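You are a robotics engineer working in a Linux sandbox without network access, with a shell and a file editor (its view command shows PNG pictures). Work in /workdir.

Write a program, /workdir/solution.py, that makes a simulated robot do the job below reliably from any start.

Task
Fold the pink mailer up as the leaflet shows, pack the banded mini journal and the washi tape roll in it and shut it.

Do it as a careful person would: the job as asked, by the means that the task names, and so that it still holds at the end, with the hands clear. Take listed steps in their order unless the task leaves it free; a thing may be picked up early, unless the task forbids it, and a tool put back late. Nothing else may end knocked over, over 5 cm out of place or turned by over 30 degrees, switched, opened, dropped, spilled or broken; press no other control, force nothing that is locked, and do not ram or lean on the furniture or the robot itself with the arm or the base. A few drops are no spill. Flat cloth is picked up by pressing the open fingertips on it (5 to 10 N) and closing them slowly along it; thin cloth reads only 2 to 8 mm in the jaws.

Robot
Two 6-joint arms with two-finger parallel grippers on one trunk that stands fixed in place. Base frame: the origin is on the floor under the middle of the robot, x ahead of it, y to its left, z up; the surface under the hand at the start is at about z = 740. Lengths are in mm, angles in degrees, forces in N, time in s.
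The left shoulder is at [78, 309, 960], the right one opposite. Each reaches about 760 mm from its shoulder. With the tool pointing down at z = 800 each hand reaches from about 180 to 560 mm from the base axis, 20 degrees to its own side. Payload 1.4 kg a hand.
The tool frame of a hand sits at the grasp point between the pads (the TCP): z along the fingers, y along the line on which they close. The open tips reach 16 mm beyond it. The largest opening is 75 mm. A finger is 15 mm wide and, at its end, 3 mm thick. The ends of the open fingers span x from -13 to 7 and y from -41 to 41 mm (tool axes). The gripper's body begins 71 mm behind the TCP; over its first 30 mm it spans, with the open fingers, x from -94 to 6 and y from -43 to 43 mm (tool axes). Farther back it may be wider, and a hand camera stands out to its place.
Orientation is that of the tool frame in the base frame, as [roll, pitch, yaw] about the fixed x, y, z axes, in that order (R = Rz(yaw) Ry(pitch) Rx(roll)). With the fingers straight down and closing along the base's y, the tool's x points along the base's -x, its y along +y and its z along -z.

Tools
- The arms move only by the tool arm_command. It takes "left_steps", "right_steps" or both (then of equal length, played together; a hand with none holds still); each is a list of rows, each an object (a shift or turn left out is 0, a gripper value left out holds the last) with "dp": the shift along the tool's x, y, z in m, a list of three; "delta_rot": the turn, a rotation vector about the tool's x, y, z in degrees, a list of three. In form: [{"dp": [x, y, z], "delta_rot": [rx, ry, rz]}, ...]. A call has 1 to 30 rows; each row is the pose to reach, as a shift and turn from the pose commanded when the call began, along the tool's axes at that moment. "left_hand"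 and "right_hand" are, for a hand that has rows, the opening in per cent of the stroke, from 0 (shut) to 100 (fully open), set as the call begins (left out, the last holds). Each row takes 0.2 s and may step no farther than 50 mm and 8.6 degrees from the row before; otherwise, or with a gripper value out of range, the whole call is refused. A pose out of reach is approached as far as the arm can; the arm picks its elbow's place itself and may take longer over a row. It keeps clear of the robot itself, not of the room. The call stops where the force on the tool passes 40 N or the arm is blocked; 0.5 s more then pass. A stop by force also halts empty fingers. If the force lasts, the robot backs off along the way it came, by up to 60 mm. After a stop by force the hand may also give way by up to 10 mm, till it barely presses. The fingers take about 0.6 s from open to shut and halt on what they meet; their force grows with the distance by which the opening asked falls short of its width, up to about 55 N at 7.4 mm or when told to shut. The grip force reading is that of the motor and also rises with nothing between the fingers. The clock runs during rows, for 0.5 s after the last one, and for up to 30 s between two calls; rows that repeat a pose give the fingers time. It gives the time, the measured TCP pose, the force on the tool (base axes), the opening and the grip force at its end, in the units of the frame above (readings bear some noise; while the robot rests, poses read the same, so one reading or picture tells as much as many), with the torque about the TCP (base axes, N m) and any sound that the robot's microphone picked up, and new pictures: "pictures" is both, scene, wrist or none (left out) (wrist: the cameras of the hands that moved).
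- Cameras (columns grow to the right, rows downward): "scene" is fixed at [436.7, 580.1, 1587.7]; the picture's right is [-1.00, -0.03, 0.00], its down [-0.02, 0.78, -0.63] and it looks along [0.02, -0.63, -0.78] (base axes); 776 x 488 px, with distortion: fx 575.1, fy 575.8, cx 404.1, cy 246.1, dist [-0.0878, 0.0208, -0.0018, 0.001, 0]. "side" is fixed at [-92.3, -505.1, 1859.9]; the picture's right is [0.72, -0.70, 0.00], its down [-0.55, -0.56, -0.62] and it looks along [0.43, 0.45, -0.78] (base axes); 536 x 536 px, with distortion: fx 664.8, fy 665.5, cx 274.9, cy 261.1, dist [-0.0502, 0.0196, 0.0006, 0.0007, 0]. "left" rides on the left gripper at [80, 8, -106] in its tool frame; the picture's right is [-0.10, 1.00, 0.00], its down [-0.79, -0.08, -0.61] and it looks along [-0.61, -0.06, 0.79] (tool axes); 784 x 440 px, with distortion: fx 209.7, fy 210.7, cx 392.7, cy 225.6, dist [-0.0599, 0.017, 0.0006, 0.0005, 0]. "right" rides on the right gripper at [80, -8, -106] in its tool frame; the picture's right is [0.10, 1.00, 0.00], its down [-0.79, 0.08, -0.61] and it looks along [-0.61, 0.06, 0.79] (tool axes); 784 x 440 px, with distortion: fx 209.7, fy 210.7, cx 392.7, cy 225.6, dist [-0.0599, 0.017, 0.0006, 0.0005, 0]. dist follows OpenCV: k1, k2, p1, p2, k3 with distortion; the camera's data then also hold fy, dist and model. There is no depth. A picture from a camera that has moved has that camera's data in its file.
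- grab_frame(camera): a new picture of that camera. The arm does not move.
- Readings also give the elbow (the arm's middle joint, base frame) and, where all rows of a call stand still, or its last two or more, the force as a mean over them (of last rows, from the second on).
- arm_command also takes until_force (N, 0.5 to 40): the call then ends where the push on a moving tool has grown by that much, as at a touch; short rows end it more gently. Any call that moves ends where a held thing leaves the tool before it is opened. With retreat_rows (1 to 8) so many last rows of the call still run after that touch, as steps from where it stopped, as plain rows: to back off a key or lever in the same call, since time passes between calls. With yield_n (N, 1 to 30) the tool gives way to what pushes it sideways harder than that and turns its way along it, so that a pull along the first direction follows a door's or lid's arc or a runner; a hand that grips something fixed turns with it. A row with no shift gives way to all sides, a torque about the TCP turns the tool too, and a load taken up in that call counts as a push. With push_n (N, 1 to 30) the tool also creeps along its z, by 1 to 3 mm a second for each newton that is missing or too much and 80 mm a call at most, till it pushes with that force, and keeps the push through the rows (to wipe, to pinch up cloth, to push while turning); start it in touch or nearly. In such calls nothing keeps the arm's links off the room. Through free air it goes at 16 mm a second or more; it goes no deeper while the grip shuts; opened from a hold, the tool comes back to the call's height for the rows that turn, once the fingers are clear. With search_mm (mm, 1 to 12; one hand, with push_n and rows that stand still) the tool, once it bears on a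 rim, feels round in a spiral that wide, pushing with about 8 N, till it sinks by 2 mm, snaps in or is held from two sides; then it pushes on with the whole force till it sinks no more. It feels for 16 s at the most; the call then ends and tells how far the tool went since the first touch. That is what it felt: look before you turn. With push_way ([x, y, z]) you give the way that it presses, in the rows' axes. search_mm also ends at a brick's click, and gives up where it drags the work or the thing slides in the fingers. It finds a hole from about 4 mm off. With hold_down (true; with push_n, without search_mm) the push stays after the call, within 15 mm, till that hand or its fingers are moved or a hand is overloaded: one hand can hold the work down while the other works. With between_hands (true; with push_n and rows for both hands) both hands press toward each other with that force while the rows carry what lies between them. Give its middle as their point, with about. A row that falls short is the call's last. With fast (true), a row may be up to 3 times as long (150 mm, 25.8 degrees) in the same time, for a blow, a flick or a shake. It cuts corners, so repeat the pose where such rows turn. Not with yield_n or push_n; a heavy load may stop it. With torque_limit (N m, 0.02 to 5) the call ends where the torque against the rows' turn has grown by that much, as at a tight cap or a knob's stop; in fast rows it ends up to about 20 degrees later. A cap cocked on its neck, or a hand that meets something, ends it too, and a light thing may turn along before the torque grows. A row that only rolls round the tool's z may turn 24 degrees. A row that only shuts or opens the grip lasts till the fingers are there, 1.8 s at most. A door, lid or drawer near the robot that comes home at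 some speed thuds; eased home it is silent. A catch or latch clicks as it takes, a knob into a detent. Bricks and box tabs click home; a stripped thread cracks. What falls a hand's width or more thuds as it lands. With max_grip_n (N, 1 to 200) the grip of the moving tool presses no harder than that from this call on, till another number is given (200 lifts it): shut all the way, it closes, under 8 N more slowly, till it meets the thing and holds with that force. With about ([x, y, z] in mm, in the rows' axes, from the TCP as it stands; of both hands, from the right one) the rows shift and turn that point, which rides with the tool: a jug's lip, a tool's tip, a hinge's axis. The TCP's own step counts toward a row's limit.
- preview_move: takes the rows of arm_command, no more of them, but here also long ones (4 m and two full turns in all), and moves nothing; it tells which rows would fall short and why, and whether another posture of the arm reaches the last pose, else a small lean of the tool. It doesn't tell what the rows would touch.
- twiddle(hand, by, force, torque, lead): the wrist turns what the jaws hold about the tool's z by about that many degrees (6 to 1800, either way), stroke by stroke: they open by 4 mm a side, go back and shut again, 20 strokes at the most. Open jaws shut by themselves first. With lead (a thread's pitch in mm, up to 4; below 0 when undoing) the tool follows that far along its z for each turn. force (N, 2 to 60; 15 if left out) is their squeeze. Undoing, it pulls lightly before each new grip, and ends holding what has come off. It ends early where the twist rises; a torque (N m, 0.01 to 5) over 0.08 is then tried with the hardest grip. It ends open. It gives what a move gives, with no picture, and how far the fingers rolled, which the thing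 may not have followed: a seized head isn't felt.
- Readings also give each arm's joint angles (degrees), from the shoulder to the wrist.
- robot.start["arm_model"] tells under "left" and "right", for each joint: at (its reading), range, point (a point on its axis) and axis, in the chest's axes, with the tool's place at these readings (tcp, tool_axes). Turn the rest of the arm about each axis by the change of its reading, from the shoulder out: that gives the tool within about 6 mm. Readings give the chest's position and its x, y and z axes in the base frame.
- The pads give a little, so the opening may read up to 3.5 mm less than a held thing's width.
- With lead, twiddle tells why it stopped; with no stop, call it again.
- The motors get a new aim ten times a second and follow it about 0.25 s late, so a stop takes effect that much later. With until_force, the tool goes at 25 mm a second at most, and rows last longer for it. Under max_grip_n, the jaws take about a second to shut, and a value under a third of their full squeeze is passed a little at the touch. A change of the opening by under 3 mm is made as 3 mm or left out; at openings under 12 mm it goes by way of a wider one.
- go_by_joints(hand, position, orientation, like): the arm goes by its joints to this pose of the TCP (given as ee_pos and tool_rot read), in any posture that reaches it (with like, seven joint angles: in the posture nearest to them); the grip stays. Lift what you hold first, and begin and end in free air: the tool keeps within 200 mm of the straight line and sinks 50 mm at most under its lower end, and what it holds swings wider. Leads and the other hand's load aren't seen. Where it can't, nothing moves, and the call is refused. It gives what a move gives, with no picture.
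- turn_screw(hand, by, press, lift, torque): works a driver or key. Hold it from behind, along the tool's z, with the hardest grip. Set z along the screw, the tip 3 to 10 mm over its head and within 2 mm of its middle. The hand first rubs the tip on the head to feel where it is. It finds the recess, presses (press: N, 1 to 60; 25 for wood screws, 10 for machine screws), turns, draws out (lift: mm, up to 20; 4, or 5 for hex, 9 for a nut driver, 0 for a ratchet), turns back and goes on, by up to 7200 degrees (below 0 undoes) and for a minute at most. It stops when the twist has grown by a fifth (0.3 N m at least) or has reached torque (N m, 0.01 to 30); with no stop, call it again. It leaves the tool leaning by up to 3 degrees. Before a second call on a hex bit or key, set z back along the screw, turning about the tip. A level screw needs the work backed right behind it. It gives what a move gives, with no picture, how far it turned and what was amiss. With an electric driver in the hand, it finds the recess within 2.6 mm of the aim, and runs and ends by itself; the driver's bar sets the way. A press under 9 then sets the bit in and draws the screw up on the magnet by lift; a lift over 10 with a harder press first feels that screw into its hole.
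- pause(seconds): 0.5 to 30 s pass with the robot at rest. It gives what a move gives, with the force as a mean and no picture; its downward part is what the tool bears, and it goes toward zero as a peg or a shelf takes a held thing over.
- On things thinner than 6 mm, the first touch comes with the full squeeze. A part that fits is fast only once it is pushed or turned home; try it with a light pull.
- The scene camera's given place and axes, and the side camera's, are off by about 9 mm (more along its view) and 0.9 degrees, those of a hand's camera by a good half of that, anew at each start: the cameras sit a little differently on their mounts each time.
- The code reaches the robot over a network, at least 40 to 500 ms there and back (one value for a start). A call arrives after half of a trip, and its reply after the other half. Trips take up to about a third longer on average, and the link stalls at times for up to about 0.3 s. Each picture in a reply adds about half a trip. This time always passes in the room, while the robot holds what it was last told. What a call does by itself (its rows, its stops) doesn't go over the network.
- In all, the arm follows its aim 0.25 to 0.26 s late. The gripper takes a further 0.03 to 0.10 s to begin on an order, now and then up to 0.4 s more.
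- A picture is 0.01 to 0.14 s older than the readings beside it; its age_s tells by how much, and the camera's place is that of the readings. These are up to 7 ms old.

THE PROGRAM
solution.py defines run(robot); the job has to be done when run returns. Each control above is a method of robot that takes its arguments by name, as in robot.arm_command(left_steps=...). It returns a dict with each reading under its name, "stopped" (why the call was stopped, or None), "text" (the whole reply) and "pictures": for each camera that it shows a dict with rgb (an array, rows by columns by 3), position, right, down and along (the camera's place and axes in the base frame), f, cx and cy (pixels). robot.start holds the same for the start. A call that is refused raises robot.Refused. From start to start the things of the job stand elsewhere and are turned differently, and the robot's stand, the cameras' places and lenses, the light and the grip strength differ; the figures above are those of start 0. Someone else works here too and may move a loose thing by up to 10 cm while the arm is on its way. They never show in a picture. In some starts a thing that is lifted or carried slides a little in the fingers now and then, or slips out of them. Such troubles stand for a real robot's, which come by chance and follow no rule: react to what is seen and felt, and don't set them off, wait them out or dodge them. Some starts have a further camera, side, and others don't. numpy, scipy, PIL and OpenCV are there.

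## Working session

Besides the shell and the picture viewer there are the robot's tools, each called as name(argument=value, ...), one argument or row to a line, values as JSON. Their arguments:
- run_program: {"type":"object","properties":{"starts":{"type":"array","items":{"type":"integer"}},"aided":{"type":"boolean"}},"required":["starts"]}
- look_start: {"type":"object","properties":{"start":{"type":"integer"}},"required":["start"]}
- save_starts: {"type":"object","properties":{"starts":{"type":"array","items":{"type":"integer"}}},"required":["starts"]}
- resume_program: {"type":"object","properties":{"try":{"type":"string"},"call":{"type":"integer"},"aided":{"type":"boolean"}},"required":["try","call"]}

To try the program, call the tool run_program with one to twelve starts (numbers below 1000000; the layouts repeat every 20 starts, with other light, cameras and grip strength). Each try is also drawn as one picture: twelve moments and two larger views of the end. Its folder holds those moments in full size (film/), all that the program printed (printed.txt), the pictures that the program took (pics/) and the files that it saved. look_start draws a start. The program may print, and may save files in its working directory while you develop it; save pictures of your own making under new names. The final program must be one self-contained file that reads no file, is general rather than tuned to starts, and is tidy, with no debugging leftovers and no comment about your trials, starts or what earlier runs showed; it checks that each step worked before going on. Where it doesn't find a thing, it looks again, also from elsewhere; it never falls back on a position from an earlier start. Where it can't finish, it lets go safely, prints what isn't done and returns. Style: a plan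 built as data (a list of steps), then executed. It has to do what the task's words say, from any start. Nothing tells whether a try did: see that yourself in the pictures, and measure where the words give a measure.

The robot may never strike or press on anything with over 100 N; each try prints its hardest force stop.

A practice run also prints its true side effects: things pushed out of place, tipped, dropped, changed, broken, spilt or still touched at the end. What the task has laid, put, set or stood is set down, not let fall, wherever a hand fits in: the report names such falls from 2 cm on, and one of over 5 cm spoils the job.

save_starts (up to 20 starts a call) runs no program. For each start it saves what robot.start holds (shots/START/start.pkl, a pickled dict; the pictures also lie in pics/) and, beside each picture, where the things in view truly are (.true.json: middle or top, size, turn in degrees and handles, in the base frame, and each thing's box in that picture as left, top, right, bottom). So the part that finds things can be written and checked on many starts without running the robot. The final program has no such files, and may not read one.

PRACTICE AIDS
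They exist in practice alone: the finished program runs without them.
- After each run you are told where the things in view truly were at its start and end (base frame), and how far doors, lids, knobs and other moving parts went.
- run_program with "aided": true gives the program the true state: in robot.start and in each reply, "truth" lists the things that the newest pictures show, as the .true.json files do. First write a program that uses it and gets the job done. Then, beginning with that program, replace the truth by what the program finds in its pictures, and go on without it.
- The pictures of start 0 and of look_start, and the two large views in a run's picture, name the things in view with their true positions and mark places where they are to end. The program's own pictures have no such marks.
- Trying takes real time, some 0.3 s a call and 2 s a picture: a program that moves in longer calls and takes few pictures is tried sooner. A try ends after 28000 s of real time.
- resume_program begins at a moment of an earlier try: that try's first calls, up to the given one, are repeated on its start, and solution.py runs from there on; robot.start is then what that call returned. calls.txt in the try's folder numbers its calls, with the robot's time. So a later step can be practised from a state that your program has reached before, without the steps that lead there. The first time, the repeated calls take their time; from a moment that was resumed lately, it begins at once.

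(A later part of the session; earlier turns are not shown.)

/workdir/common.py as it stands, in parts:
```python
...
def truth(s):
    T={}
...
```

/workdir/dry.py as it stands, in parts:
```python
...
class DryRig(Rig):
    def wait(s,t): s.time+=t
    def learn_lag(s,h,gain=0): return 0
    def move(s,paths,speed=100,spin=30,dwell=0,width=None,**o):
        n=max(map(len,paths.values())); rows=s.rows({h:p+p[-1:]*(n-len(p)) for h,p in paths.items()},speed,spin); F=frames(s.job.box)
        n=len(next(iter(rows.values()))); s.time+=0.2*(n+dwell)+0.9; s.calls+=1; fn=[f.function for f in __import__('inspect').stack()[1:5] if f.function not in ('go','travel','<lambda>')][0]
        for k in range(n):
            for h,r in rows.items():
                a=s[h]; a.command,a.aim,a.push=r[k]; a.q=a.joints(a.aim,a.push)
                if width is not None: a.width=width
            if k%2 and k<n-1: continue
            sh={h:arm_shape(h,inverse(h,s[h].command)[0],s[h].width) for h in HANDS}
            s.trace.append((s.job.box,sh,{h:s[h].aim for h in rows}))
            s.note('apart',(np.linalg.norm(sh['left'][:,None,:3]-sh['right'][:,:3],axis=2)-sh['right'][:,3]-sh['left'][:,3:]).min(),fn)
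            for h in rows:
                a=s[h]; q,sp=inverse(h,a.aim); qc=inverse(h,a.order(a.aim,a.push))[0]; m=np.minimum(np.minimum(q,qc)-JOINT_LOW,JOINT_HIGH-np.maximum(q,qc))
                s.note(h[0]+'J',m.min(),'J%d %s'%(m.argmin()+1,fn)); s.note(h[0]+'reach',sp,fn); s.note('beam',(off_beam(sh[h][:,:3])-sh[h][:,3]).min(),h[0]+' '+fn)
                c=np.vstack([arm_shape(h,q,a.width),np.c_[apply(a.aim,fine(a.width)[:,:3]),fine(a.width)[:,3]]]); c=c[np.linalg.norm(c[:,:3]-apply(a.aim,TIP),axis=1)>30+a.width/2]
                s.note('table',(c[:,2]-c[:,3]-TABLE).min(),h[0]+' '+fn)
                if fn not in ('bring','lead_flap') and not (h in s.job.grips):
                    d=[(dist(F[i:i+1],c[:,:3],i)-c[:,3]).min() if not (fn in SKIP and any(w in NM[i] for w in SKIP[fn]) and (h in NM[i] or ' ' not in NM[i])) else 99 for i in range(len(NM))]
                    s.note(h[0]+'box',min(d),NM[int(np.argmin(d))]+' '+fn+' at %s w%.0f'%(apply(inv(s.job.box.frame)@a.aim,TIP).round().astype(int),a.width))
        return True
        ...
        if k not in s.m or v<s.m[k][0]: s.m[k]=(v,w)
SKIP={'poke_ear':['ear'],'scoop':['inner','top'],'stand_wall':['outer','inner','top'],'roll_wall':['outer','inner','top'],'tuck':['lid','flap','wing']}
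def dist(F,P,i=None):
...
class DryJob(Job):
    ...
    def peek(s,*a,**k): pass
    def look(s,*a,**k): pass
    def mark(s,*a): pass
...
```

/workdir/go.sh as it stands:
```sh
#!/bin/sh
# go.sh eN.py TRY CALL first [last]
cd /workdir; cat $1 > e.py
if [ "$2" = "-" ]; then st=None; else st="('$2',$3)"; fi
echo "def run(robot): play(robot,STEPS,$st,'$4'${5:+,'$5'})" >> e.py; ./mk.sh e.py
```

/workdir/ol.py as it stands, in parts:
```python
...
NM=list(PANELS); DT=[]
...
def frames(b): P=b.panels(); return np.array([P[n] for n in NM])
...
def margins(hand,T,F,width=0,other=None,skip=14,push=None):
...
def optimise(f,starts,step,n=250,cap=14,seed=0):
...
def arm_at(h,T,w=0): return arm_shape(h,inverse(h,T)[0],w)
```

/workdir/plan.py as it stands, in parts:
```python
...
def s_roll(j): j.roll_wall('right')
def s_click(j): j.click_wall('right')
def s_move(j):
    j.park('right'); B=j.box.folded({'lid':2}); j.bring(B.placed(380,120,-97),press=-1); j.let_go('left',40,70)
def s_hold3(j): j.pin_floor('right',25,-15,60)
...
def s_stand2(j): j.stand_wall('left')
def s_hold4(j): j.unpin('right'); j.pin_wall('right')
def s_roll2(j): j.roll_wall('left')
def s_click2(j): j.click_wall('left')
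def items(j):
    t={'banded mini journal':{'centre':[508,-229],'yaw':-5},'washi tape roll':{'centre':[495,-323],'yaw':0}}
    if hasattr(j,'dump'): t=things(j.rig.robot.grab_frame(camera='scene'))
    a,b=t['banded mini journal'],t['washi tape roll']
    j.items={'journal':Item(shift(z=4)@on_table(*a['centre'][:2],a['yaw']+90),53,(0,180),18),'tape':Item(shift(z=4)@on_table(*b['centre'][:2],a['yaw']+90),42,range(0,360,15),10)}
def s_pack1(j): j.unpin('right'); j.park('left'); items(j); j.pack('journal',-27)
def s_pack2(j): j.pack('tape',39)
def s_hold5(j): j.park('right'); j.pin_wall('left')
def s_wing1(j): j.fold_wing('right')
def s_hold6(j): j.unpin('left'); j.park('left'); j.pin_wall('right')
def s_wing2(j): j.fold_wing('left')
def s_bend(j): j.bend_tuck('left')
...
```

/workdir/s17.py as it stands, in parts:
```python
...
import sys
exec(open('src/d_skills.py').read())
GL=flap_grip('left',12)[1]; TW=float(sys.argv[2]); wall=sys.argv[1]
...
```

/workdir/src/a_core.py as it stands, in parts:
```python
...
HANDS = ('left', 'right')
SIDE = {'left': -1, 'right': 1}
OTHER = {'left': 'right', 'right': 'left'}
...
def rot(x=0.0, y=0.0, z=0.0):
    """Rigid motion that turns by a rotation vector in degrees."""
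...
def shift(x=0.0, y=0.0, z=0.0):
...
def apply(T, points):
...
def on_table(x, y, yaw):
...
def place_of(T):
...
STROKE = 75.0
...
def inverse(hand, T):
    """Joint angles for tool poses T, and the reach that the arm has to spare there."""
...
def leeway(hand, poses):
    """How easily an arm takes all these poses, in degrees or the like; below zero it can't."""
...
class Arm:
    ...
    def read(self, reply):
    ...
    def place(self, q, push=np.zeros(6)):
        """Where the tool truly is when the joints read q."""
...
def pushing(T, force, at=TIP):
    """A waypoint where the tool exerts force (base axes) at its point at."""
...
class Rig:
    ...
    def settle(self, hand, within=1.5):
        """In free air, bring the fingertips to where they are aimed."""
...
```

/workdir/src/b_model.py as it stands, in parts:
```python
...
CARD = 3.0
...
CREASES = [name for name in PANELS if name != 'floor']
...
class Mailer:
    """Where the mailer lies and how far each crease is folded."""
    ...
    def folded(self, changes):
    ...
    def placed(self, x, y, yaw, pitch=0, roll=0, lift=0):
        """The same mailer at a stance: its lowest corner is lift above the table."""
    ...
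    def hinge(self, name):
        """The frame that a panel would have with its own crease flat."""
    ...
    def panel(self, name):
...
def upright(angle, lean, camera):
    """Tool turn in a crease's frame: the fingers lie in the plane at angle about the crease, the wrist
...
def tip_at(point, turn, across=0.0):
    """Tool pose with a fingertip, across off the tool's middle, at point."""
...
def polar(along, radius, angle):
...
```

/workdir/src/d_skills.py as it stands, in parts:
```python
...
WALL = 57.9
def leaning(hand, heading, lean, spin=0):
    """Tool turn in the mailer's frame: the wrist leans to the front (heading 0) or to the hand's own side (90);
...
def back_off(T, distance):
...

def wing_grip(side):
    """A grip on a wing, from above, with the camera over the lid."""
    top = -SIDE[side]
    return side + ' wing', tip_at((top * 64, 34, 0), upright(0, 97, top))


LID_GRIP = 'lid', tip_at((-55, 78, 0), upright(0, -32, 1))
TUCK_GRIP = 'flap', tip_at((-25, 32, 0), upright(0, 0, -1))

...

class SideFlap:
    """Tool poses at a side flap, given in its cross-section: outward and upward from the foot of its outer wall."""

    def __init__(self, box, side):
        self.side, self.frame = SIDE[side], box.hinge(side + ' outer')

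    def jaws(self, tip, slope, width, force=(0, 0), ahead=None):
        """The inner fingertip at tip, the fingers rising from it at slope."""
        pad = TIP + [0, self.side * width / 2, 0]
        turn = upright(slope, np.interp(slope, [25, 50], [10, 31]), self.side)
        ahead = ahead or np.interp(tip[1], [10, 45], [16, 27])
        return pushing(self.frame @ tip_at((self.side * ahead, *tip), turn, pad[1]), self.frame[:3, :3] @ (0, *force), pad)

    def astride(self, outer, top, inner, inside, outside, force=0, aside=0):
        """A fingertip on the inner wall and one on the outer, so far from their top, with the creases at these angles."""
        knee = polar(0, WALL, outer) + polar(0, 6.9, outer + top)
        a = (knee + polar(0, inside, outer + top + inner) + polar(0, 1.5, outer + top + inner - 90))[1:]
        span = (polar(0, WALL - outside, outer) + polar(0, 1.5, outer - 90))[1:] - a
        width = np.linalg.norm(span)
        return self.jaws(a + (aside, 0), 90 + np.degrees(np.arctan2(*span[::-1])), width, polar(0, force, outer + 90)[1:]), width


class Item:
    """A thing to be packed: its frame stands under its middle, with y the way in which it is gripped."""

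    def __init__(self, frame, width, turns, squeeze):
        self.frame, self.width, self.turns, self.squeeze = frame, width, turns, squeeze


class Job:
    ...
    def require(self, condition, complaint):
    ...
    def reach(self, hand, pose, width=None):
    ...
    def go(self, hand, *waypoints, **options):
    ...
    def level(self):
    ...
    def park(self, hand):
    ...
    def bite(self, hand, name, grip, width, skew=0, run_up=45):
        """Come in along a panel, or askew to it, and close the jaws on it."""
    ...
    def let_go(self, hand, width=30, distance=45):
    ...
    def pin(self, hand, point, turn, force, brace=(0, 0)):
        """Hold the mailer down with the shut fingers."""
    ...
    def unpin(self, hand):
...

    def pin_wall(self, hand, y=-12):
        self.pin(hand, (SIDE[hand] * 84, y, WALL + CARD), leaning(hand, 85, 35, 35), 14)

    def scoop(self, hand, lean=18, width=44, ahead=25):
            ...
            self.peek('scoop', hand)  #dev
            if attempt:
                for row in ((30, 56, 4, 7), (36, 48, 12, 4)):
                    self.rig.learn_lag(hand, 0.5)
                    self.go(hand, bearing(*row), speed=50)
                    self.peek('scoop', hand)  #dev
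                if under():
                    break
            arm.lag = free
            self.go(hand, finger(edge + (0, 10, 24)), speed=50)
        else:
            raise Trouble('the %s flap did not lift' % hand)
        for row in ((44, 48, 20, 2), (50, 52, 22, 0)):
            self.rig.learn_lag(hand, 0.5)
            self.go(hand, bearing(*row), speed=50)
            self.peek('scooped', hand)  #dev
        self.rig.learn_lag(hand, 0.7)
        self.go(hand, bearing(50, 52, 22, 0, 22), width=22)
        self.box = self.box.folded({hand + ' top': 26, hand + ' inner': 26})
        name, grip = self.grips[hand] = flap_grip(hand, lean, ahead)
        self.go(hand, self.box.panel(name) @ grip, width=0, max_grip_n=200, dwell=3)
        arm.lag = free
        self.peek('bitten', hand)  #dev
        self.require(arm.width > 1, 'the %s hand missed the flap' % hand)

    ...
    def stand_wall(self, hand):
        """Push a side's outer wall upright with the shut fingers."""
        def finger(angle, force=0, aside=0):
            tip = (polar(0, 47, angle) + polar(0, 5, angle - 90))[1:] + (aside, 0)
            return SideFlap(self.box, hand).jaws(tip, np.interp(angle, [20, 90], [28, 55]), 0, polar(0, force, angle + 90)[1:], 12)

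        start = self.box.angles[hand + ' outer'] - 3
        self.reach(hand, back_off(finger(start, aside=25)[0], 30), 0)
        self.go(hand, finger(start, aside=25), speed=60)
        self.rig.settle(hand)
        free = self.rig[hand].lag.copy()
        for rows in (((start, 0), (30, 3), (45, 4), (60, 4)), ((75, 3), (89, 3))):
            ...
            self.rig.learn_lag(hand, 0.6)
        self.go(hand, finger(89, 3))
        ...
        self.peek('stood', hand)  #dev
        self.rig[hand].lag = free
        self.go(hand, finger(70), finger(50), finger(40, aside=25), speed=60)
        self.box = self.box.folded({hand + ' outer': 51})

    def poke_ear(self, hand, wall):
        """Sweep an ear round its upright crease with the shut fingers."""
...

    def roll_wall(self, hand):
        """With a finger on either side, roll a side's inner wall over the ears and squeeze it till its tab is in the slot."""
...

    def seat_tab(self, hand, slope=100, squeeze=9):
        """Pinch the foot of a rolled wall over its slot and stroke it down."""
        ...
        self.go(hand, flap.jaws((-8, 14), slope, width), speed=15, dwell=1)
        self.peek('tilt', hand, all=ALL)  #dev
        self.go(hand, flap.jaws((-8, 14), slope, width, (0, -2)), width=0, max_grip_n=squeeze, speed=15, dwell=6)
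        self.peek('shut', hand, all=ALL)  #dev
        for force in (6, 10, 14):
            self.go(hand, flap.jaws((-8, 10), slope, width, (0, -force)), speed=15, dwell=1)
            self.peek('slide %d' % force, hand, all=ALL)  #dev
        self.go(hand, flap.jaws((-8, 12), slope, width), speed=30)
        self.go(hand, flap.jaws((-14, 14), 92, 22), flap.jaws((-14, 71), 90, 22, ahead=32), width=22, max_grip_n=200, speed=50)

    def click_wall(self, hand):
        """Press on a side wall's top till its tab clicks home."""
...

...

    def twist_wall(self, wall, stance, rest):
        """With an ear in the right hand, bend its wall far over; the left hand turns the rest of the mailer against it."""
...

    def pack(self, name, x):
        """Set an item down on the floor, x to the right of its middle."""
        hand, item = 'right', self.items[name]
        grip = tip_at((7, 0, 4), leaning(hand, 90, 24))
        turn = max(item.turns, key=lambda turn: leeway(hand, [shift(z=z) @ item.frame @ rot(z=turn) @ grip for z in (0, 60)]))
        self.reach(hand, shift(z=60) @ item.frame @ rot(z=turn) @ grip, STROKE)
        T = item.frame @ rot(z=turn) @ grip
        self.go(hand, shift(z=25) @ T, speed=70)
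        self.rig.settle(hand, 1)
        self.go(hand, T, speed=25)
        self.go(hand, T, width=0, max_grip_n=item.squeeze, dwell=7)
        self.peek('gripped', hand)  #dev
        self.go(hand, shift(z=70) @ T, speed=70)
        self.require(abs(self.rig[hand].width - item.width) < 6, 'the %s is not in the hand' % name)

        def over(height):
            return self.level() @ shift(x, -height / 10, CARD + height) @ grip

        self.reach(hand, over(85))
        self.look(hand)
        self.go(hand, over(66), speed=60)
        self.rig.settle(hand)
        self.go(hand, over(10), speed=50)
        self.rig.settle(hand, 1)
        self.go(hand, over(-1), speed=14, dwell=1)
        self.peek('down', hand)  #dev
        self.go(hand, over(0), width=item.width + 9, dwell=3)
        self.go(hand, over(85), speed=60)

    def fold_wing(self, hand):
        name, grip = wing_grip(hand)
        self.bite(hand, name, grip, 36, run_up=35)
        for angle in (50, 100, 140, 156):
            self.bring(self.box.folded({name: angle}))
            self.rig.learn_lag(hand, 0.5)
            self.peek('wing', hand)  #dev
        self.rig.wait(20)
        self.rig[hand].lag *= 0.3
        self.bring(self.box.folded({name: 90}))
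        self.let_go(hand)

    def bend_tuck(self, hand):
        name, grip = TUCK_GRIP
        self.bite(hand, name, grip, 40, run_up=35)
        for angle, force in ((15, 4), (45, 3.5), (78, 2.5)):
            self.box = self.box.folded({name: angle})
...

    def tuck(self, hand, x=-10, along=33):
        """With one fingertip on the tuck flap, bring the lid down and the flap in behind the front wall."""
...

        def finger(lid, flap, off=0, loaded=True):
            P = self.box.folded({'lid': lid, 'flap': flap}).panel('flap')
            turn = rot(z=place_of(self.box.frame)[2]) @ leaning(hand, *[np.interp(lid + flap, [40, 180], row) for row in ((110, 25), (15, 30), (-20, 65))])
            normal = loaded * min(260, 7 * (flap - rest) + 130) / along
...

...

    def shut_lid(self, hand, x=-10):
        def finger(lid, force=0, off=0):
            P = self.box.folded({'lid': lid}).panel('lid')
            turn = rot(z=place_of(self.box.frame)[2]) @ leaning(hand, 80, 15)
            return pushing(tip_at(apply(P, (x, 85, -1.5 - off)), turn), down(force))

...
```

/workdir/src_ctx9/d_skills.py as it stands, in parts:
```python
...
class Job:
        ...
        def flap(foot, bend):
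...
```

```bash
cd /workdir && python3 - <<'E'
s=open('src/d_skills.py').read()
# click handling
a=s.index("    def roll_wall"); 
s=s.replace('''        self.rig[hand].lag = free
        self.mark('w22')  #dev
        self.seat_tab(hand)

''','''        arm.lag = free
        clicks = self.rig.clicks
        for slope, squeeze in ((100, 9), (103, 12), (97, 7)):
            self.seat_tab(hand, slope, squeeze)
            self.press_wall(hand)
            if self.rig.clicks > clicks:
                break
            self.go(hand, flap.jaws((-18, 75), 90, 28, ahead=32), width=28, speed=40, dwell=2)
            self.go(hand, flap.jaws((-18, 14), 90, 28), speed=40)
        self.require(self.rig.clicks > clicks, 'the %s tab did not click' % hand)
        self.box = self.box.folded({hand + ' top': 88, hand + ' inner': 91, 'front': 88})

''').replace("def seat_tab(self, hand, slope=100, squeeze=9):","def seat_tab(self, hand, slope, squeeze):")
s=s.replace('''        for force in (6, 10, 14):
            self.go(hand, flap.jaws((-8, 10), slope, width, (0, -force)), speed=15, dwell=1)
            self.peek('slide %d' % force, hand, all=ALL)  #dev
''','''        self.go(hand, flap.jaws((-8, 10), slope, width, (0, -15)), speed=15, dwell=2)
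        self.peek('slid', hand, all=ALL)  #dev
''').replace("        self.peek('tilt', hand, all=ALL)  #dev\n","")
a=s.index("    def click_wall"); b=s.index("    def twist_wall")
s=s[:a]+'''    def press_wall(self, hand):
        """Press a side wall's top level."""
        def finger(height, force=0):
            return SideFlap(self.box, hand).jaws((-6, height), 90, 0, (0, -force), ahead=30)

        self.rig.settle(hand)
        self.go(hand, finger(70), width=0, speed=40, dwell=2)
        self.rig.settle(hand, 0.7)
        self.go(hand, finger(61), finger(60, 3), finger(60, 11), speed=14, dwell=3)
        self.peek('pressed', hand)  #dev
        self.go(hand, finger(62), back_off(finger(66)[0], 30), speed=40)

'''+s[b:]
a=s.index("    def pack(self"); b=s.index("    def bend_tuck")
s=s[:a]+'''    def pack(self, name, x):
        """Set an item down on the floor, x to the right of its middle; the hand leans to the front, away from the lid."""
        hand, item = 'right', self.items[name]

        def grip(turn, lean):
            return item.frame @ rot(z=turn) @ tip_at((0, -item.offset, 4), leaning(hand, 0, lean))

        def ease(way):
            return min(12, leeway(hand, [shift(z=z) @ grip(*way) for z in (0, 45)])) + way[1] / 10 - abs(inverse(hand, grip(*way))[0][5]) / 500

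        T = grip(*max(product(item.turns, (29, 22, 15)), key=ease))
        self.reach(hand, shift(z=45) @ T, STROKE)
        self.go(hand, shift(z=20) @ T, speed=70)
        self.rig.settle(hand, 1)
        self.go(hand, T, speed=25)
        self.go(hand, T, width=0, max_grip_n=item.squeeze, dwell=7)
        self.peek('gripped', hand)  #dev
        self.go(hand, shift(z=90) @ T, speed=70)
        self.require(abs(self.rig[hand].width - item.width) < 6, 'the %s is not in the hand' % name)

        def over(height):
            return self.level() @ tip_at((x, -19 - height / 20, CARD + 4 + height), leaning(hand, 0, 29))

        self.reach(hand, over(95))
        self.look(hand)
        self.go(hand, over(70), speed=60)
        self.rig.settle(hand)
        self.go(hand, over(12), speed=50)
        self.rig.settle(hand, 1)
        self.go(hand, over(-1), speed=14, dwell=1)
        self.peek('down', hand)  #dev
        self.go(hand, over(0), width=item.width + 7, dwell=3)
        self.go(hand, over(75), shift(z=15) @ back_off(over(75), 30), speed=60)

    def pin_contents(self, hand):
        self.pin(hand, (-12, -10, CARD + 16), leaning(hand, 82, 42, 20), 15)

    def fold_wing(self, hand, goal=158):
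        """Sweep a wing of the upright lid round, nearly onto the lid, with the shut fingers."""
        s, name, arm = SIDE[hand], hand + ' wing', self.rig[hand]

        def finger(angle, radius=40, force=0):
            C = self.box.hinge(name)
            turn = rot(z=place_of(self.box.frame)[2]) @ leaning(hand, *[np.interp(angle, (0, 80, 155), row) for row in WING_SWEEPS[hand]])
            point = apply(C, polar(-s * 55, radius, angle) - polar(0, 5, angle + 90))
            return pushing(tip_at(point, turn) @ shift(x=4), C[:3, :3] @ polar(0, force, angle + 90))

        self.reach(hand, back_off(finger(-25, 45)[0], 30), 0)
        self.look(hand)
        self.go(hand, finger(-25, 45), speed=60)
        self.rig.settle(hand, 2)
        free = arm.lag.copy()
        for angle in (0, 20, 40, 60, 85, 110, 135, goal - 10, goal):
            self.go(hand, finger(angle, force=2), speed=60)
            self.rig.learn_lag(hand, 0.6)
            self.peek('wing %d' % angle, hand)  #dev
        self.rig.wait(22)
        arm.lag = free
        self.go(hand, *[finger(a) for a in (135, 115, 95, 75)], finger(65, 50), back_off(finger(65, 55)[0], 40), speed=70)
        self.box = self.box.folded({name: 90})

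'''+s[b:]
s=s.replace('''def wing_grip(side):
    """A grip on a wing, from above, with the camera over the lid."""
    top = -SIDE[side]
    return side + ' wing', tip_at((top * 64, 34, 0), upright(0, 97, top))


''','')
s=s.replace('''

class SideFlap:''','''
WING_SWEEPS = {'right': ((112, 51, 35), (52, 42, 59), (-139, -96, -83)), 'left': ((98, 76, 66), (28, 47, 51), (-97, -127, -130))}


class SideFlap:''')
s=s.replace('''its frame stands under its middle, with y the way in which it is gripped."""

    def __init__(self, frame, width, turns, squeeze):
        self.frame, self.width, self.turns, self.squeeze = frame, width, turns, squeeze''','''its frame stands under its middle, with x the way in which it is gripped."""

    def __init__(self, frame, width, turns, offset, squeeze):
        self.frame, self.width, self.turns, self.offset, self.squeeze = frame, width, turns, offset, squeeze''')
open('src/d_skills.py','w').write(s)
p=open('plan.py').read()
p=p.replace("def s_click(j): j.click_wall('right')\n","").replace("def s_click2(j): j.click_wall('left')\n","")
p=p.replace("on_table(*a['centre'][:2],a['yaw']+90),53,(0,180),18)","on_table(*a['centre'][:2],a['yaw']+90),53,(0,180),17,18)").replace("42,range(0,360,15),10)","42,range(0,360,15),2,10)")
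p=p.replace("j.pack('journal',-27)","j.pack('tape',32)").replace("j.pack('tape',39)","j.pack('journal',-26)")
p=p.replace("def s_hold5(j): j.park('right'); j.pin_wall('left')","def s_hold5(j): j.park('right'); j.pin_contents('left')").replace("j.park('left'); j.pin_wall('right')\ndef s_wing2","j.park('left'); j.pin_contents('right')\ndef s_wing2")
p=p.replace("j.box.folded({'lid':2})","j.box.folded({'lid':-12})")
open('plan.py','w').write(p)
d=open('dry.py').read()
d=d.replace("'roll_wall':['outer','inner','top'],","'roll_wall':['outer','inner','top'],'seat_tab':['outer','inner','top'],'fold_wing':['wing'],")
open('dry.py','w').write(d)
E
python3 - <<'E'
from common import truth
print(truth(0)['banded mini journal'])
E
ls runs/103_start0/; python3 dry.py plan.py 103_start0 326 pack1 wing2
```

```text
{'name': 'banded mini journal', 'centre': [508.0, -229.0, 752.0], 'size': [53.0, 74.0, 16.0], 'yaw': -5.0, 'tilt': 0, 'foot_top_z': [744.0, 760.0], 'box': [363, 198, 409, 233]}
calls.txt
film
film.png
pics
printed.txt
solution.py
st_313.pkl
st_326.pkl
  route lack -2 [272.7  93.5 169.7 524.4] [ 1.  97.5 37.2 97. ]
pack1      35s rbox -1 (flap reach at [ 32 -24 102] w0)
  route lack -1 [181.9  93.5 167.8 437.9] [ 0.8 97.5 44.6 43.7]
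pack2      63s rreach 5 (pack); rbox -1 (flap reach at [-26 -24 102] w0)
hold5      76s lbox -12 (flap pin at [-12 -10  17] w0)
wing1     116s 
hold6     137s lbox -11 (flap unpin at [-12 -10  20] w0)
wing2     177s lJ -1 (J4 reach); lbox 4 (lid fold_wing at [-39  27 115] w0)
57 calls
```

```bash
cd /workdir && sed -i "s/a\['yaw'\]+90/a['yaw']/g" plan.py && cat > o7.py <<'E'
exec(open('/workdir/ol.py').read())
from common import truth
for s in range(20):
    a=truth(s)['banded mini journal']; F=shift(z=4)@on_table(*a['centre'][:2],a['yaw']); o=[]
    for k in (0,180):
        o.append([round(leeway('right',[shift(z=z)@F@rot(z=k)@tip_at((0,-17,4),leaning('right',0,l)) for z in (0,45)])) for l in (29,22,15,8,0)])
    print(s,a['centre'][:2],a['yaw'],o)
E
python3 o7.py; cat > o5.py <<'E'
import sys
exec(open('/workdir/ol.py').read())
h=sys.argv[1]; o=OTHER[h]; s=SIDE[h]; place=eval(sys.argv[2])
TR={n:90 for n in CREASES if n not in ('lid','flap','left wing','right wing')}; TR.update(front=88,back=89,lid=0)
B=Mailer(on_table(*place)).folded(TR)
if h=='left': B=B.folded({'right wing':92})
name=h+' wing'; cases=[]
for a in (-26,-25,0,30,60,90,120,155):
    b=B.folded({name:max(a,0)}); p=apply(b.hinge(name),polar(-s*55,40 if a>=0 else 45,a)-polar(0,5,a+90)); cases.append((a,frames(b),p))
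def f(x):
    X=x[:9].reshape(3,3); H=B.frame@tip_at((-12,-10,19),leaning(o,*x[9:])); ob=arm_at(o,H)
    r=[margins(h,tip_at(p,rot(z=place[2])@leaning(h,*[np.interp(a,[0,80,155],c) for c in X]))@shift(x=4,z=-25*(a==-26)),F,0,ob) for a,F,p in cases]
    r+=[margins(o,T,F) for T,F in ((H,cases[0][1]),(H,cases[-1][1]),(shift(z=45)@H,cases[0][1]))]
    return np.array(r).ravel()-np.abs(np.diff(X,axis=1)).sum()/100
print(h,place); optimise(f,[(98,76,66,28,47,51,-97,-127,-130,82,40,30),(105,60,40,45,45,45,-100,-85,-80,82,51,11),(110,70,50,35,45,50,-30,-30,-30,82,45,20)],np.array([10,10,10,5,5,5,14,14,14,10,5,14]),300)
E
(python3 o5.py left "(380,120,-97)"; python3 o5.py right "(380,120,-97)") > /tmp/a.txt & (python3 o5.py left "(380,120,-85)"; python3 o5.py left "(400,100,-90)") > /tmp/b.txt; wait; cat /tmp/a.txt /tmp/b.txt
```

```text
0 [508.0, -229.0] -5.0 [[35, 37, 35, 33, 30], [4, 8, 12, 15, 18]]
1 [391.0, -109.0] 63.0 [[-16, -12, -8, -4, -1], [22, 25, 29, 33, 38]]
2 [221.0, -142.0] 58.0 [[-3, -1, -5, -5, -5], [-7, -6, -6, -6, -6]]
3 [346.0, -327.0] 100.0 [[-51, -49, -48, -46, -45], [2, 6, 10, 14, 20]]
4 [354.0, -211.0] 8.0 [[25, 30, 34, 38, 43], [6, 11, 16, 21, 26]]
5 [369.0, -140.0] -81.0 [[10, 13, 17, 22, 28], [-48, -47, -45, -43, -42]]
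6 [289.0, -144.0] 150.0 [[-43, -41, -38, -36, -33], [7, 9, 11, 14, 17]]
7 [488.0, -197.0] 176.0 [[0, 4, 8, 11, 15], [39, 41, 39, 36, 32]]
8 [370.0, -188.0] 176.0 [[-8, -4, 1, 5, 10], [43, 47, 50, 51, 47]]
9 [383.0, -154.0] 143.0 [[-40, -38, -35, -33, -30], [34, 36, 38, 41, 43]]
10 [519.0, -88.0] 65.0 [[-22, -18, -14, -12, -9], [40, 31, 21, 12, 0]]
11 [411.0, -214.0] -72.0 [[25, 29, 33, 37, 41], [-59, -58, -58, -58, -57]]
12 [343.0, -159.0] 146.0 [[-40, -37, -35, -32, -29], [23, 24, 27, 29, 33]]
13 [378.0, -201.0] -91.0 [[12, 16, 20, 24, 30], [-48, -47, -45, -43, -42]]
14 [505.0, -134.0] 132.0 [[-45, -43, -42, -40, -39], [67, 56, 41, 27, 11]]
15 [347.0, -95.0] -21.0 [[34, 35, 37, 38, 41], [-36, -34, -31, -28, -25]]
16 [411.0, -140.0] -138.0 [[38, 41, 44, 44, 41], [-1, 4, 8, 12, 15]]
17 [385.0, -198.0] -177.0 [[1, 6, 11, 15, 19], [33, 37, 40, 44, 47]]
18 [419.0, -138.0] 116.0 [[-61, -61, -60, -60, -60], [31, 34, 38, 42, 36]]
19 [219.0, -68.0] 83.0 [[-13, -8, -4, -5, -7], [-9, -6, -6, -6, -6]]
left (380, 120, -97)
  -0.8 [ 100   76   45   24   40   53 -100 -103 -101   85   45   26] [ 1.1 43.8  2.3  9.1 76.2 17.5]
  -1.0 [  99   91   66   25   46   47  -98  -98 -137   81   44   29] [ 0.1 47.1  3.5 10.  72.7 19.8]
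  -1.5 [113  57  40  24  54  60 -26 -42 -54  83  44  26] [ 0.6 45.2  1.3 16.6 54.8 14.8]
right (380, 120, -97)
  8.6 [109  45  42  64  66  71 -93 -90 -90  79  48  18] [12.4 32.1 27.7 28.5 26.1 19.2]
  7.9 [113  93  73  51  66  79 -26 -29  13  75  46  16] [11.5 36.7 24.  26.  50.4 17.1]
  6.0 [ 109   89   63   55   49   57  -99 -113 -120   70   33   34] [ 8.3 70.   9.9 26.2 75.5 18.4]
left (380, 120, -85)
  5.7 [ 111   62   62   25   45   46 -111 -136 -139   80   42   30] [ 8.6 52.9  9.1 20.  76.6 18.8]
  5.6 [ 106   78   44   33   44   49 -102 -104 -100   81   43   26] [ 8.1 48.8  9.8 21.5 71.1 15.3]
  2.9 [126  74  37  22  59  61 -44 -54 -54  86  46  31] [ 5.6 43.3  6.6 24.1 38.8 17.5]
left (400, 100, -90)
  1.4 [ 100   66   65   31   45   48  -99 -104 -133   81   43   28] [ 3.  50.1  5.4 10.4 91.9 18.9]
  1.3 [  99   70   53   35   35   40  -98 -125 -123   83   42   22] [ 2.8 49.   5.5 10.9 97.4 15.3]
  -0.7 [117  70  36  23  59  60 -31 -46 -52  83  43  30] [ 1.1 48.5  2.6 14.4 59.6 14.1]
```

```bash
cd /workdir && python3 - <<'E'
s=open('src/d_skills.py').read()
s=s.replace("'right': ((112, 51, 35), (52, 42, 59), (-139, -96, -83)), 'left': ((98, 76, 66), (28, 47, 51), (-97, -127, -130))}","'right': ((109, 45, 42), (60, 60, 64), (-93, -90, -90)), 'left': ((106, 78, 44), (32, 44, 49), (-102, -104, -100))}")
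s=s.replace("leaning(hand, 82, 42, 20), 15)","leaning(hand, 80, 46, 22), 15)")
open('src/d_skills.py','w').write(s)
p=open('plan.py').read()
p=p.replace("B.placed(380,120,-97)","B.placed(*P2)")
p="P2=eval(__import__('os').environ.get('P2','(380,120,-97)'))\n"+p
open('plan.py','w').write(p)
E
for P in "(385,110,-88)" "(390,100,-82)"; do (echo $P; P2=$P python3 dry.py plan.py 100_start0 225 move end | grep -v route > "/tmp/$P.txt") & done; wait; cat /tmp/\(385*.txt /tmp/\(390*.txt
```

```text
(385,110,-88)
(390,100,-82)
move        7s lJ 3 (J4 let_go)
hold3      17s rbox 2 (front pin at [ 25 -15   0] w0)
lbe        52s lJ 3 (J4 reach); lbox 3 (left wing poke_ear at [-118   53   32] w0)
lfe        88s 
lift      102s lbox -1 (left inner bite at [-171  -25   39] w0)
stand2    125s 
hold4     136s rbox 3 (front unpin at [ 25 -15   3] w0)
roll2     221s beam -4 (l press_wall); lbox -6 (left front ear seat_tab at [-90 -16  14] w0)
pack1     256s rbox 4 (front pack at [ 32 -19   5] w0)
pack2     283s rbox 4 (front pack at [-26 -19   5] w0)
hold5     297s 
wing1 TROUBLE the right hand cannot reach its place
112 calls
move        7s 
hold3      17s rbox 2 (front pin at [ 25 -15   0] w0)
lbe        52s lbox 3 (left wing poke_ear at [-118   53   32] w0)
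lfe        88s lJ 3 (J6 reach)
lift      102s lbox -1 (left inner bite at [-171  -25   39] w0)
stand2    124s 
hold4     136s rbox 3 (front unpin at [ 25 -15   3] w0)
roll2     220s beam -5 (l press_wall); lbox -6 (left front ear seat_tab at [-90 -16  14] w0)
pack1     255s rbox 4 (front pack at [ 32 -19   5] w0)
pack2     282s rbox 4 (front pack at [-26 -19   5] w0)
hold5     296s 
wing1 TROUBLE the right hand cannot reach its place
112 calls
```

```bash
cd /workdir && sed -i 's/        self.go(hand, finger(62), back_off(finger(66)\[0\], 30), speed=40)/        self.go(hand, finger(62), finger(68), speed=40)/' src/d_skills.py && sed -i "s/s.calls+=1;/s.calls+=1; s.clicks+=1;/" dry.py && (python3 o5.py right "(388,105,-87)" > /tmp/a.txt & python3 o5.py left "(388,105,-87)" > /tmp/b.txt; wait; cat /tmp/a.txt /tmp/b.txt)
```

```text
right (388, 105, -87)
  8.1 [  98   58   41   70   62   60 -102 -103  -96   77   48   11] [13.  30.2 20.3 15.9 62.3 16. ]
  7.4 [102  74  49  67  55  79 -21 -41 -28  74  49   0] [11.8 26.4 23.6 16.8 53.3 13.5]
  5.6 [  99   87   83   53   45   41 -109 -133 -156   71   34   29] [ 9.9 70.2 12.2 11.3 84.5 16.4]
left (388, 105, -87)
  4.5 [ 102   62   46   39   45   48 -101 -116 -113   80   41   29] [ 7.1 54.9  7.7 17.1 82.8 16. ]
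  4.5 [ 106   73   69   30   42   52 -105 -127 -151   78   40   27] [ 6.7 56.8  8.2 16.4 84.2 16.6]
  2.3 [118  88  37  26  58  60 -32 -62 -74  82  42  28] [ 4.7 51.6  5.3 21.  51.3 13.6]
```

```bash
cd /workdir && python3 - <<'E'
s=open('src/d_skills.py').read()
s=s.replace("'right': ((109, 45, 42), (60, 60, 64), (-93, -90, -90)), 'left': ((106, 78, 44), (32, 44, 49), (-102, -104, -100))}","'right': ((98, 58, 41), (66, 62, 60), (-102, -103, -96)), 'left': ((102, 62, 46), (37, 45, 48), (-101, -116, -113))}")
s=s.replace("leaning(hand, 80, 46, 22), 15)","leaning(hand, 78, 45, 20), 15)").replace("back_off(finger(-25, 45)[0], 30), 0)","back_off(finger(-25, 45)[0], 25), 0)")
open('src/d_skills.py','w').write(s)
p=open('plan.py').read()
p=p.replace("(380,120,-97)","(388,105,-87)")
open('plan.py','w').write(p)
E
python3 dry.py plan.py 100_start0 225 move end
```

```text
move        7s lJ 4 (J4 let_go)
hold3      15s rbox 2 (front pin at [ 25 -15   0] w0)
  route lack 2 [ 31.9 163.1 233.5 106.6] [ 21.1  36.3 202.7 103.6]
lbe        50s lJ 4 (J4 reach); lbox 3 (left wing poke_ear at [-118   53   32] w0)
lfe        87s 
lift      101s lbox -1 (left inner bite at [-171  -25   39] w0)
stand2    123s 
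hold4     135s rbox 3 (front unpin at [ 25 -15   3] w0)
roll2     169s beam -2 (l press_wall); lbox -5 (left front ear seat_tab at [-89 -16  13] w0)
pack1     203s rbox 4 (front pack at [ 32 -19   5] w0)
pack2     230s rreach 11 (reach); rbox 4 (front pack at [-26 -19   5] w0)
hold5     244s 
wing1     285s 
hold6     304s 
wing2     346s lJ 6 (J4 reach)
bend TROUBLE the left hand cannot reach its place
119 calls
```

```bash
cd /workdir && cat > o8.py <<'E'
exec(open('/workdir/ol.py').read())
place=(388,105,-87)
TR={n:90 for n in CREASES if n not in ('lid','flap')}; TR.update(front=88,back=89,lid=0)
B=Mailer(on_table(*place)).folded(TR); F=frames(B); Fx=F.copy(); Fx[NM.index('flap')]=shift(z=900)@F[0]
for h in HANDS:
  o=OTHER[h]; ob=arm_at(o,B.frame@tip_at((-12,-10,19),leaning(o,78,45,20))); out=[]
  for cam,lean,x,skew in itertools.product((-1,1),range(-50,60,10),(-35,0,35),(0,15,30)):
    g=tip_at((x,32,0),upright(0,lean,cam)); Ts=[back_off(B.folded({'flap':skew}).panel('flap')@g,30)]+[B.folded({'flap':a}).panel('flap')@g for a in (skew,50,80)]+[back_off(B.folded({'flap':44}).panel('flap')@g,35)]
    if leeway(h,Ts)<0: continue
    r=np.min([margins(h,T,Fx,20,ob,25) for T in Ts],0); out.append((r.min(),(cam,lean,x,skew),r))
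  for o in sorted(out,key=lambda o:-o[0])[:6]: print(h,o[1],o[2])
E
python3 o8.py
```

```text
left (1, 0, -35, 0) [ 26.5 140.6   4.1  29.5  16.2   3.5]
left (1, 0, -35, 15) [ 26.5 140.6   4.1  63.2  16.2   3.5]
left (1, 0, -35, 30) [ 26.5 140.6   4.1  99.2  16.2   3.5]
left (1, -50, -35, 0) [  1.  120.9   2.8  64.5  33.6  11.9]
left (1, -50, -35, 15) [  1.  120.9   2.8  89.6  33.6  11.9]
left (1, -50, -35, 30) [  1.  120.9   2.8 116.   33.6  11.9]
right (1, 50, 35, 0) [ 28.6 135.8  14.5  28.5  19.9   8.9]
right (1, 50, 35, 15) [ 28.6 135.8  14.5  55.7  19.9   8.9]
right (1, 50, 35, 30) [ 28.6 135.8  14.5  82.2  19.9   8.9]
right (1, 40, 35, 0) [ 36.6 137.9  20.1  12.7  17.5   4. ]
right (1, 40, 35, 15) [ 36.6 137.9  20.1  42.2  17.5   4. ]
right (1, 40, 35, 30) [ 36.6 137.9  20.1  70.2  17.5   4. ]
```

```bash
cd /workdir && cat > o9.py <<'E'
import sys
exec(open('/workdir/ol.py').read())
place=(388,105,-87); h=sys.argv[1]; o=OTHER[h]; s=SIDE[h]
TR={n:90 for n in CREASES if n not in ('lid','flap')}; TR.update(front=88,back=89,lid=0)
B=Mailer(on_table(*place)).folded(TR); cases=[]
for L,Fl,off in ((0,44,25),(0,44,0),(12,60,0),(25,80,0),(38,97,0),(50,108,0),(60,114,0),(68,111,0)):
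    b=B.folded({'lid':L,'flap':Fl}); cases.append((L+Fl,frames(b),apply(b.panel('flap'),(s*0,33,-4-off))))
def f(x):
    X=x[:9].reshape(3,3); H=B.frame@tip_at((-84*s,x[12],WALL+CARD),leaning(o,*x[9:12])); ob=arm_at(o,H)
    r=[margins(h,tip_at(p,rot(z=place[2])@leaning(h,*[np.interp(a,[44,115,179],c) for c in X]))@shift(x=4),F,0,ob) for a,F,p in cases]
    r+=[margins(o,H,F) for _,F,_ in cases[1::2]]
    return np.array(r).ravel()-np.abs(np.diff(X,axis=1)).sum()/60-abs(x[12])/15-max(0,x[10]-38)/3
print(h,place); optimise(f,[(90,60,30,35,35,40,0,0,0,85,35,35,-12),(90,70,50,50,45,45,-60,-60,-60,85,35,35,-12),(70,50,20,45,40,35,60,60,60,85,35,35,-12)],np.array([10,10,10,5,5,5,14,14,14,10,5,14,4]),300)
E
(python3 o9.py right > /tmp/a.txt & python3 o9.py left > /tmp/b.txt; wait; cat /tmp/a.txt /tmp/b.txt)
```

```text
right (388, 105, -87)
  10.4 [ 83  70  50  51  62  54 -45  -1  40  54  51 -59  -1] [17.2 66.3 30.8 18.  22.9 26.8]
  1.3 [59 66 43 34 33 53 38 41 38 84 67  3 -3] [ 5.8 11.6 14.9  9.5 16.4 13.8]
  0.7 [ 59  50  59  37  33  64 -42 -30  19  83  66  15 -15] [ 4.7 13.3 12.8  7.7 17.1 15.2]
left (388, 105, -87)
  6.7 [ 69  54  60  20  22  57  -4  -4  22  87  40  58 -34] [12.  50.7 12.1 30.5 34.9 15. ]
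  5.0 [61 63 58 21 37 54 28 29 24 90 59 51 -5] [ 9.3 55.8 10.2 38.5 32.9 14.5]
  4.0 [ 89  71  54  44  58  51 -75 -37  29  88  59  57   0] [ 9.6 63.8 10.3 30.6 30.7 10.3]
```

```bash
cd /workdir && python3 - <<'E'
s=open('src/d_skills.py').read()
s=s.replace("TUCK_GRIP = 'flap', tip_at((-25, 32, 0), upright(0, 0, -1))","TUCK_GRIP = 'flap', tip_at((35, 32, 0), upright(0, 45, 1))")
s=s.replace("[np.interp(lid + flap, [40, 180], row) for row in ((110, 25), (15, 30), (-20, 65))])","[np.interp(lid + flap, (44, 115, 179), row) for row in ((83, 70, 50), (51, 60, 54), (-45, -1, 40))])")
s=s.replace("def tuck(self, hand, x=-10, along=33):","def tuck(self, hand, x=0, along=33):").replace("def shut_lid(self, hand, x=-10):","def shut_lid(self, hand, x=10):")
s=s.replace('''    def pin_wall(self, hand, y=-12):
        self.pin(hand, (SIDE[hand] * 84, y, WALL + CARD), leaning(hand, 85, 35, 35), 14)''','''    def pin_wall(self, hand, y, *turn):
        self.pin(hand, (SIDE[hand] * 85, y, WALL + CARD), leaning(hand, *turn), 14)''')
s=s.replace("self.bite(hand, name, grip, 40, run_up=35)","self.bite(hand, name, grip, 40, run_up=32)")
s=s.replace("leaning(hand, 80, 15)\n            return pushing(tip_at(apply(P, (x, 85","leaning(hand, 70, 35)\n            return pushing(tip_at(apply(P, (x, 85")
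open('src/d_skills.py','w').write(s)
p=open('plan.py').read()
p=p.replace("j.unpin('right'); j.pin_wall('right')","j.unpin('right'); j.pin_wall('right',-12,85,35,35)")
a=p.index("def s_hold5"); b=p.index("STEPS=")
p=p[:a]+'''def s_hold5(j): j.pin_contents('right')
def s_wing1(j): j.fold_wing('left')
def s_hold6(j): j.unpin('right'); j.park('right'); j.pin_contents('left')
def s_wing2(j): j.fold_wing('right')
def s_hold7(j): j.unpin('left'); j.pin_wall('left',-5,54,48,-59)
def s_bend(j): j.bend_tuck('right')
def s_tuck(j): j.tuck('right')
def s_shut(j): j.shut_lid('right')
def s_end(j): j.park('right'); j.unpin('left'); j.park('left')
'''+p[b:]
open('plan.py','w').write(p)
E
python3 dry.py plan.py 100_start0 225 move end | tail -16
```

```text
  route lack 2 [ 31.9 163.1 233.5 106.6] [ 21.1  36.3 202.7 103.6]
lbe        50s lJ 4 (J4 reach); lbox 3 (left wing poke_ear at [-118   53   32] w0)
lfe        87s 
lift      101s lbox -1 (left inner bite at [-171  -25   39] w0)
stand2    123s 
hold4     135s rbox 3 (front unpin at [ 25 -15   3] w0)
roll2     169s beam -2 (l press_wall); lbox -5 (left front ear seat_tab at [-89 -16  13] w0)
pack1     203s rbox 4 (front pack at [ 32 -19   5] w0)
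pack2     230s rreach 11 (reach); rbox 4 (front pack at [-26 -19   5] w0)
hold5     240s 
wing1     282s lJ 6 (J4 reach)
hold6     304s lbox -2 (left wing pin at [-12 -10  28] w0)
wing2     345s rreach 9 (reach)
hold7     357s lbox -0 (left wing unpin at [-18 -11  32] w0)
bend TROUBLE the right hand cannot reach its place
122 calls
```

```bash
cd /workdir && sed -i "s/if h=='left': B=B.folded({'right wing':92})/if h=='right': B=B.folded({'left wing':90})/; s/lid=0)/lid=-3)/" o5.py && sed -i "s/optimise(f,\[.*\],np.array/optimise(f,[(102,62,46,39,45,48,-101,-116,-113,80,41,29),(98,58,41,70,62,60,-102,-103,-96,60,45,0),(98,58,41,60,62,60,-102,-103,-96,45,33,-20)],np.array/" o5.py && (python3 o5.py right "(388,105,-87)" > /tmp/a.txt & python3 o5.py left "(388,105,-87)" > /tmp/b.txt; wait; cat /tmp/a.txt /tmp/b.txt); sed -i "s/lid=0)/lid=-4)/; s/ob=arm_at(o,B.frame@tip_at((-12,-10,19),leaning(o,78,45,20)))/ob=arm_at(o,B.frame@tip_at((85*SIDE[o],-5,61),leaning(o,54,48,-59)))/" o8.py; python3 o8.py
```

```text
right (388, 105, -87)
  6.6 [  98   59   67   64   38   52 -117 -127 -134   68   29   31] [11.4 71.9 12.7 15.1 85.8 15.6]
  5.4 [  99   93   47   63   65   68 -108 -120  -93   29   38   -6] [11.1 55.8 29.1 12.5 36.2  9.6]
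  4.4 [  98   66   50   64   60   57 -110 -109 -110   53   40   16] [ 9.2 53.4 21.2 16.  68.9  9.2]
left (388, 105, -87)
  2.7 [  99   54   46   46   51   52 -105 -104 -105   84   40   27] [ 4.1 55.8  6.6 16.9 72.4 16.4]
  2.3 [  97   45   41   52   63   58 -110 -112 -112   77   52   -1] [ 4.7 18.4  6.6 18.3 45.2  8.3]
  1.9 [  97   81   50   52   67   60 -110 -140 -128   38   44  -21] [ 4.3 44.2  6.5 18.1 39.4  9.1]
left (-1, 10, -35, 15) [ 55.2 150.1  22.8  41.8  32.5  21.6]
left (-1, 10, -35, 30) [ 55.2 150.1  22.8  76.3  32.5  21.6]
left (-1, 0, -35, 15) [ 36.9 149.8  18.7  31.8  35.7  17.2]
left (-1, 0, -35, 30) [ 36.9 149.8  31.9  64.1  35.7  17.2]
left (-1, 30, 0, 15) [ 61.6 148.2  16.7  56.   26.5  22.2]
left (-1, 30, 0, 30) [ 62.8 148.2  16.7  91.6  26.5  22.2]
right (1, 30, 35, 30) [ 45.7 148.2  37.6  46.8  32.6  35.1]
right (1, 40, 0, 30) [ 51.6 146.1  34.4  50.3  32.   29.9]
right (1, 40, 35, 15) [ 36.6 146.1  29.6  32.2  31.2  42.8]
right (1, 40, 35, 30) [ 36.6 146.1  29.6  60.5  31.2  42.8]
right (1, 20, 35, 30) [ 53.6 149.5  47.5  32.   34.1  27.8]
right (1, 50, 0, 15) [ 38.9 143.3  27.6  37.9  33.1  37.5]
```

```bash
cd /workdir && python3 - <<'E'
s=open('src/d_skills.py').read()
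s=s.replace("upright(0, 45, 1))","upright(0, 40, 1))").replace("self.bite(hand, name, grip, 40, run_up=32)","self.bite(hand, name, grip, 40, 18, 32)")
s=s.replace("for angle, force in ((15, 4), (45, 3.5), (78, 2.5)):","for angle, force in ((25, 4), (50, 3.5), (78, 2.5)):")
s=s.replace("'right': ((98, 58, 41), (66, 62, 60), (-102, -103, -96))","'right': ((98, 59, 62), (62, 42, 52), (-115, -122, -128))")
s=s.replace('''    def pin_contents(self, hand):
        self.pin(hand, (-12, -10, CARD + 16), leaning(hand, 78, 45, 20), 15)''','''    def pin_contents(self, hand, *turn):
        self.pin(hand, (-12, -10, CARD + 16), leaning(hand, *turn), 15)''')
open('src/d_skills.py','w').write(s)
p=open('plan.py').read()
p=p.replace("j.pin_contents('right')","j.pin_contents('right',80,41,29)").replace("j.pin_contents('left')","j.pin_contents('left',68,30,31)")
p=p.replace("j.let_go('left',40,70)","j.let_go('left',40,70); j.box=j.box.folded({'lid':-3})")
open('plan.py','w').write(p)
E
python3 dry.py plan.py 100_start0 225 move end | tail -14; ./go.sh plan.py 100_start0 225 move pack2
```

```text
hold4     135s rbox 3 (front unpin at [ 25 -15   3] w0)
roll2     169s beam -2 (l press_wall); lbox -5 (left front ear seat_tab at [-89 -16  13] w0)
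pack1     204s rbox 4 (front pack at [ 32 -19   5] w0)
pack2     232s rbox 4 (front pack at [-26 -19   5] w0)
hold5     242s 
wing1     283s 
hold6     306s 
wing2     347s 
hold7     361s 
bend      396s rbox -0 (flap bite at [ 35  64 189] w0)
tuck      417s 
shut      450s rbox -6 (lid shut_lid at [ 10 -32  60] w0)
end       459s 
147 calls
```

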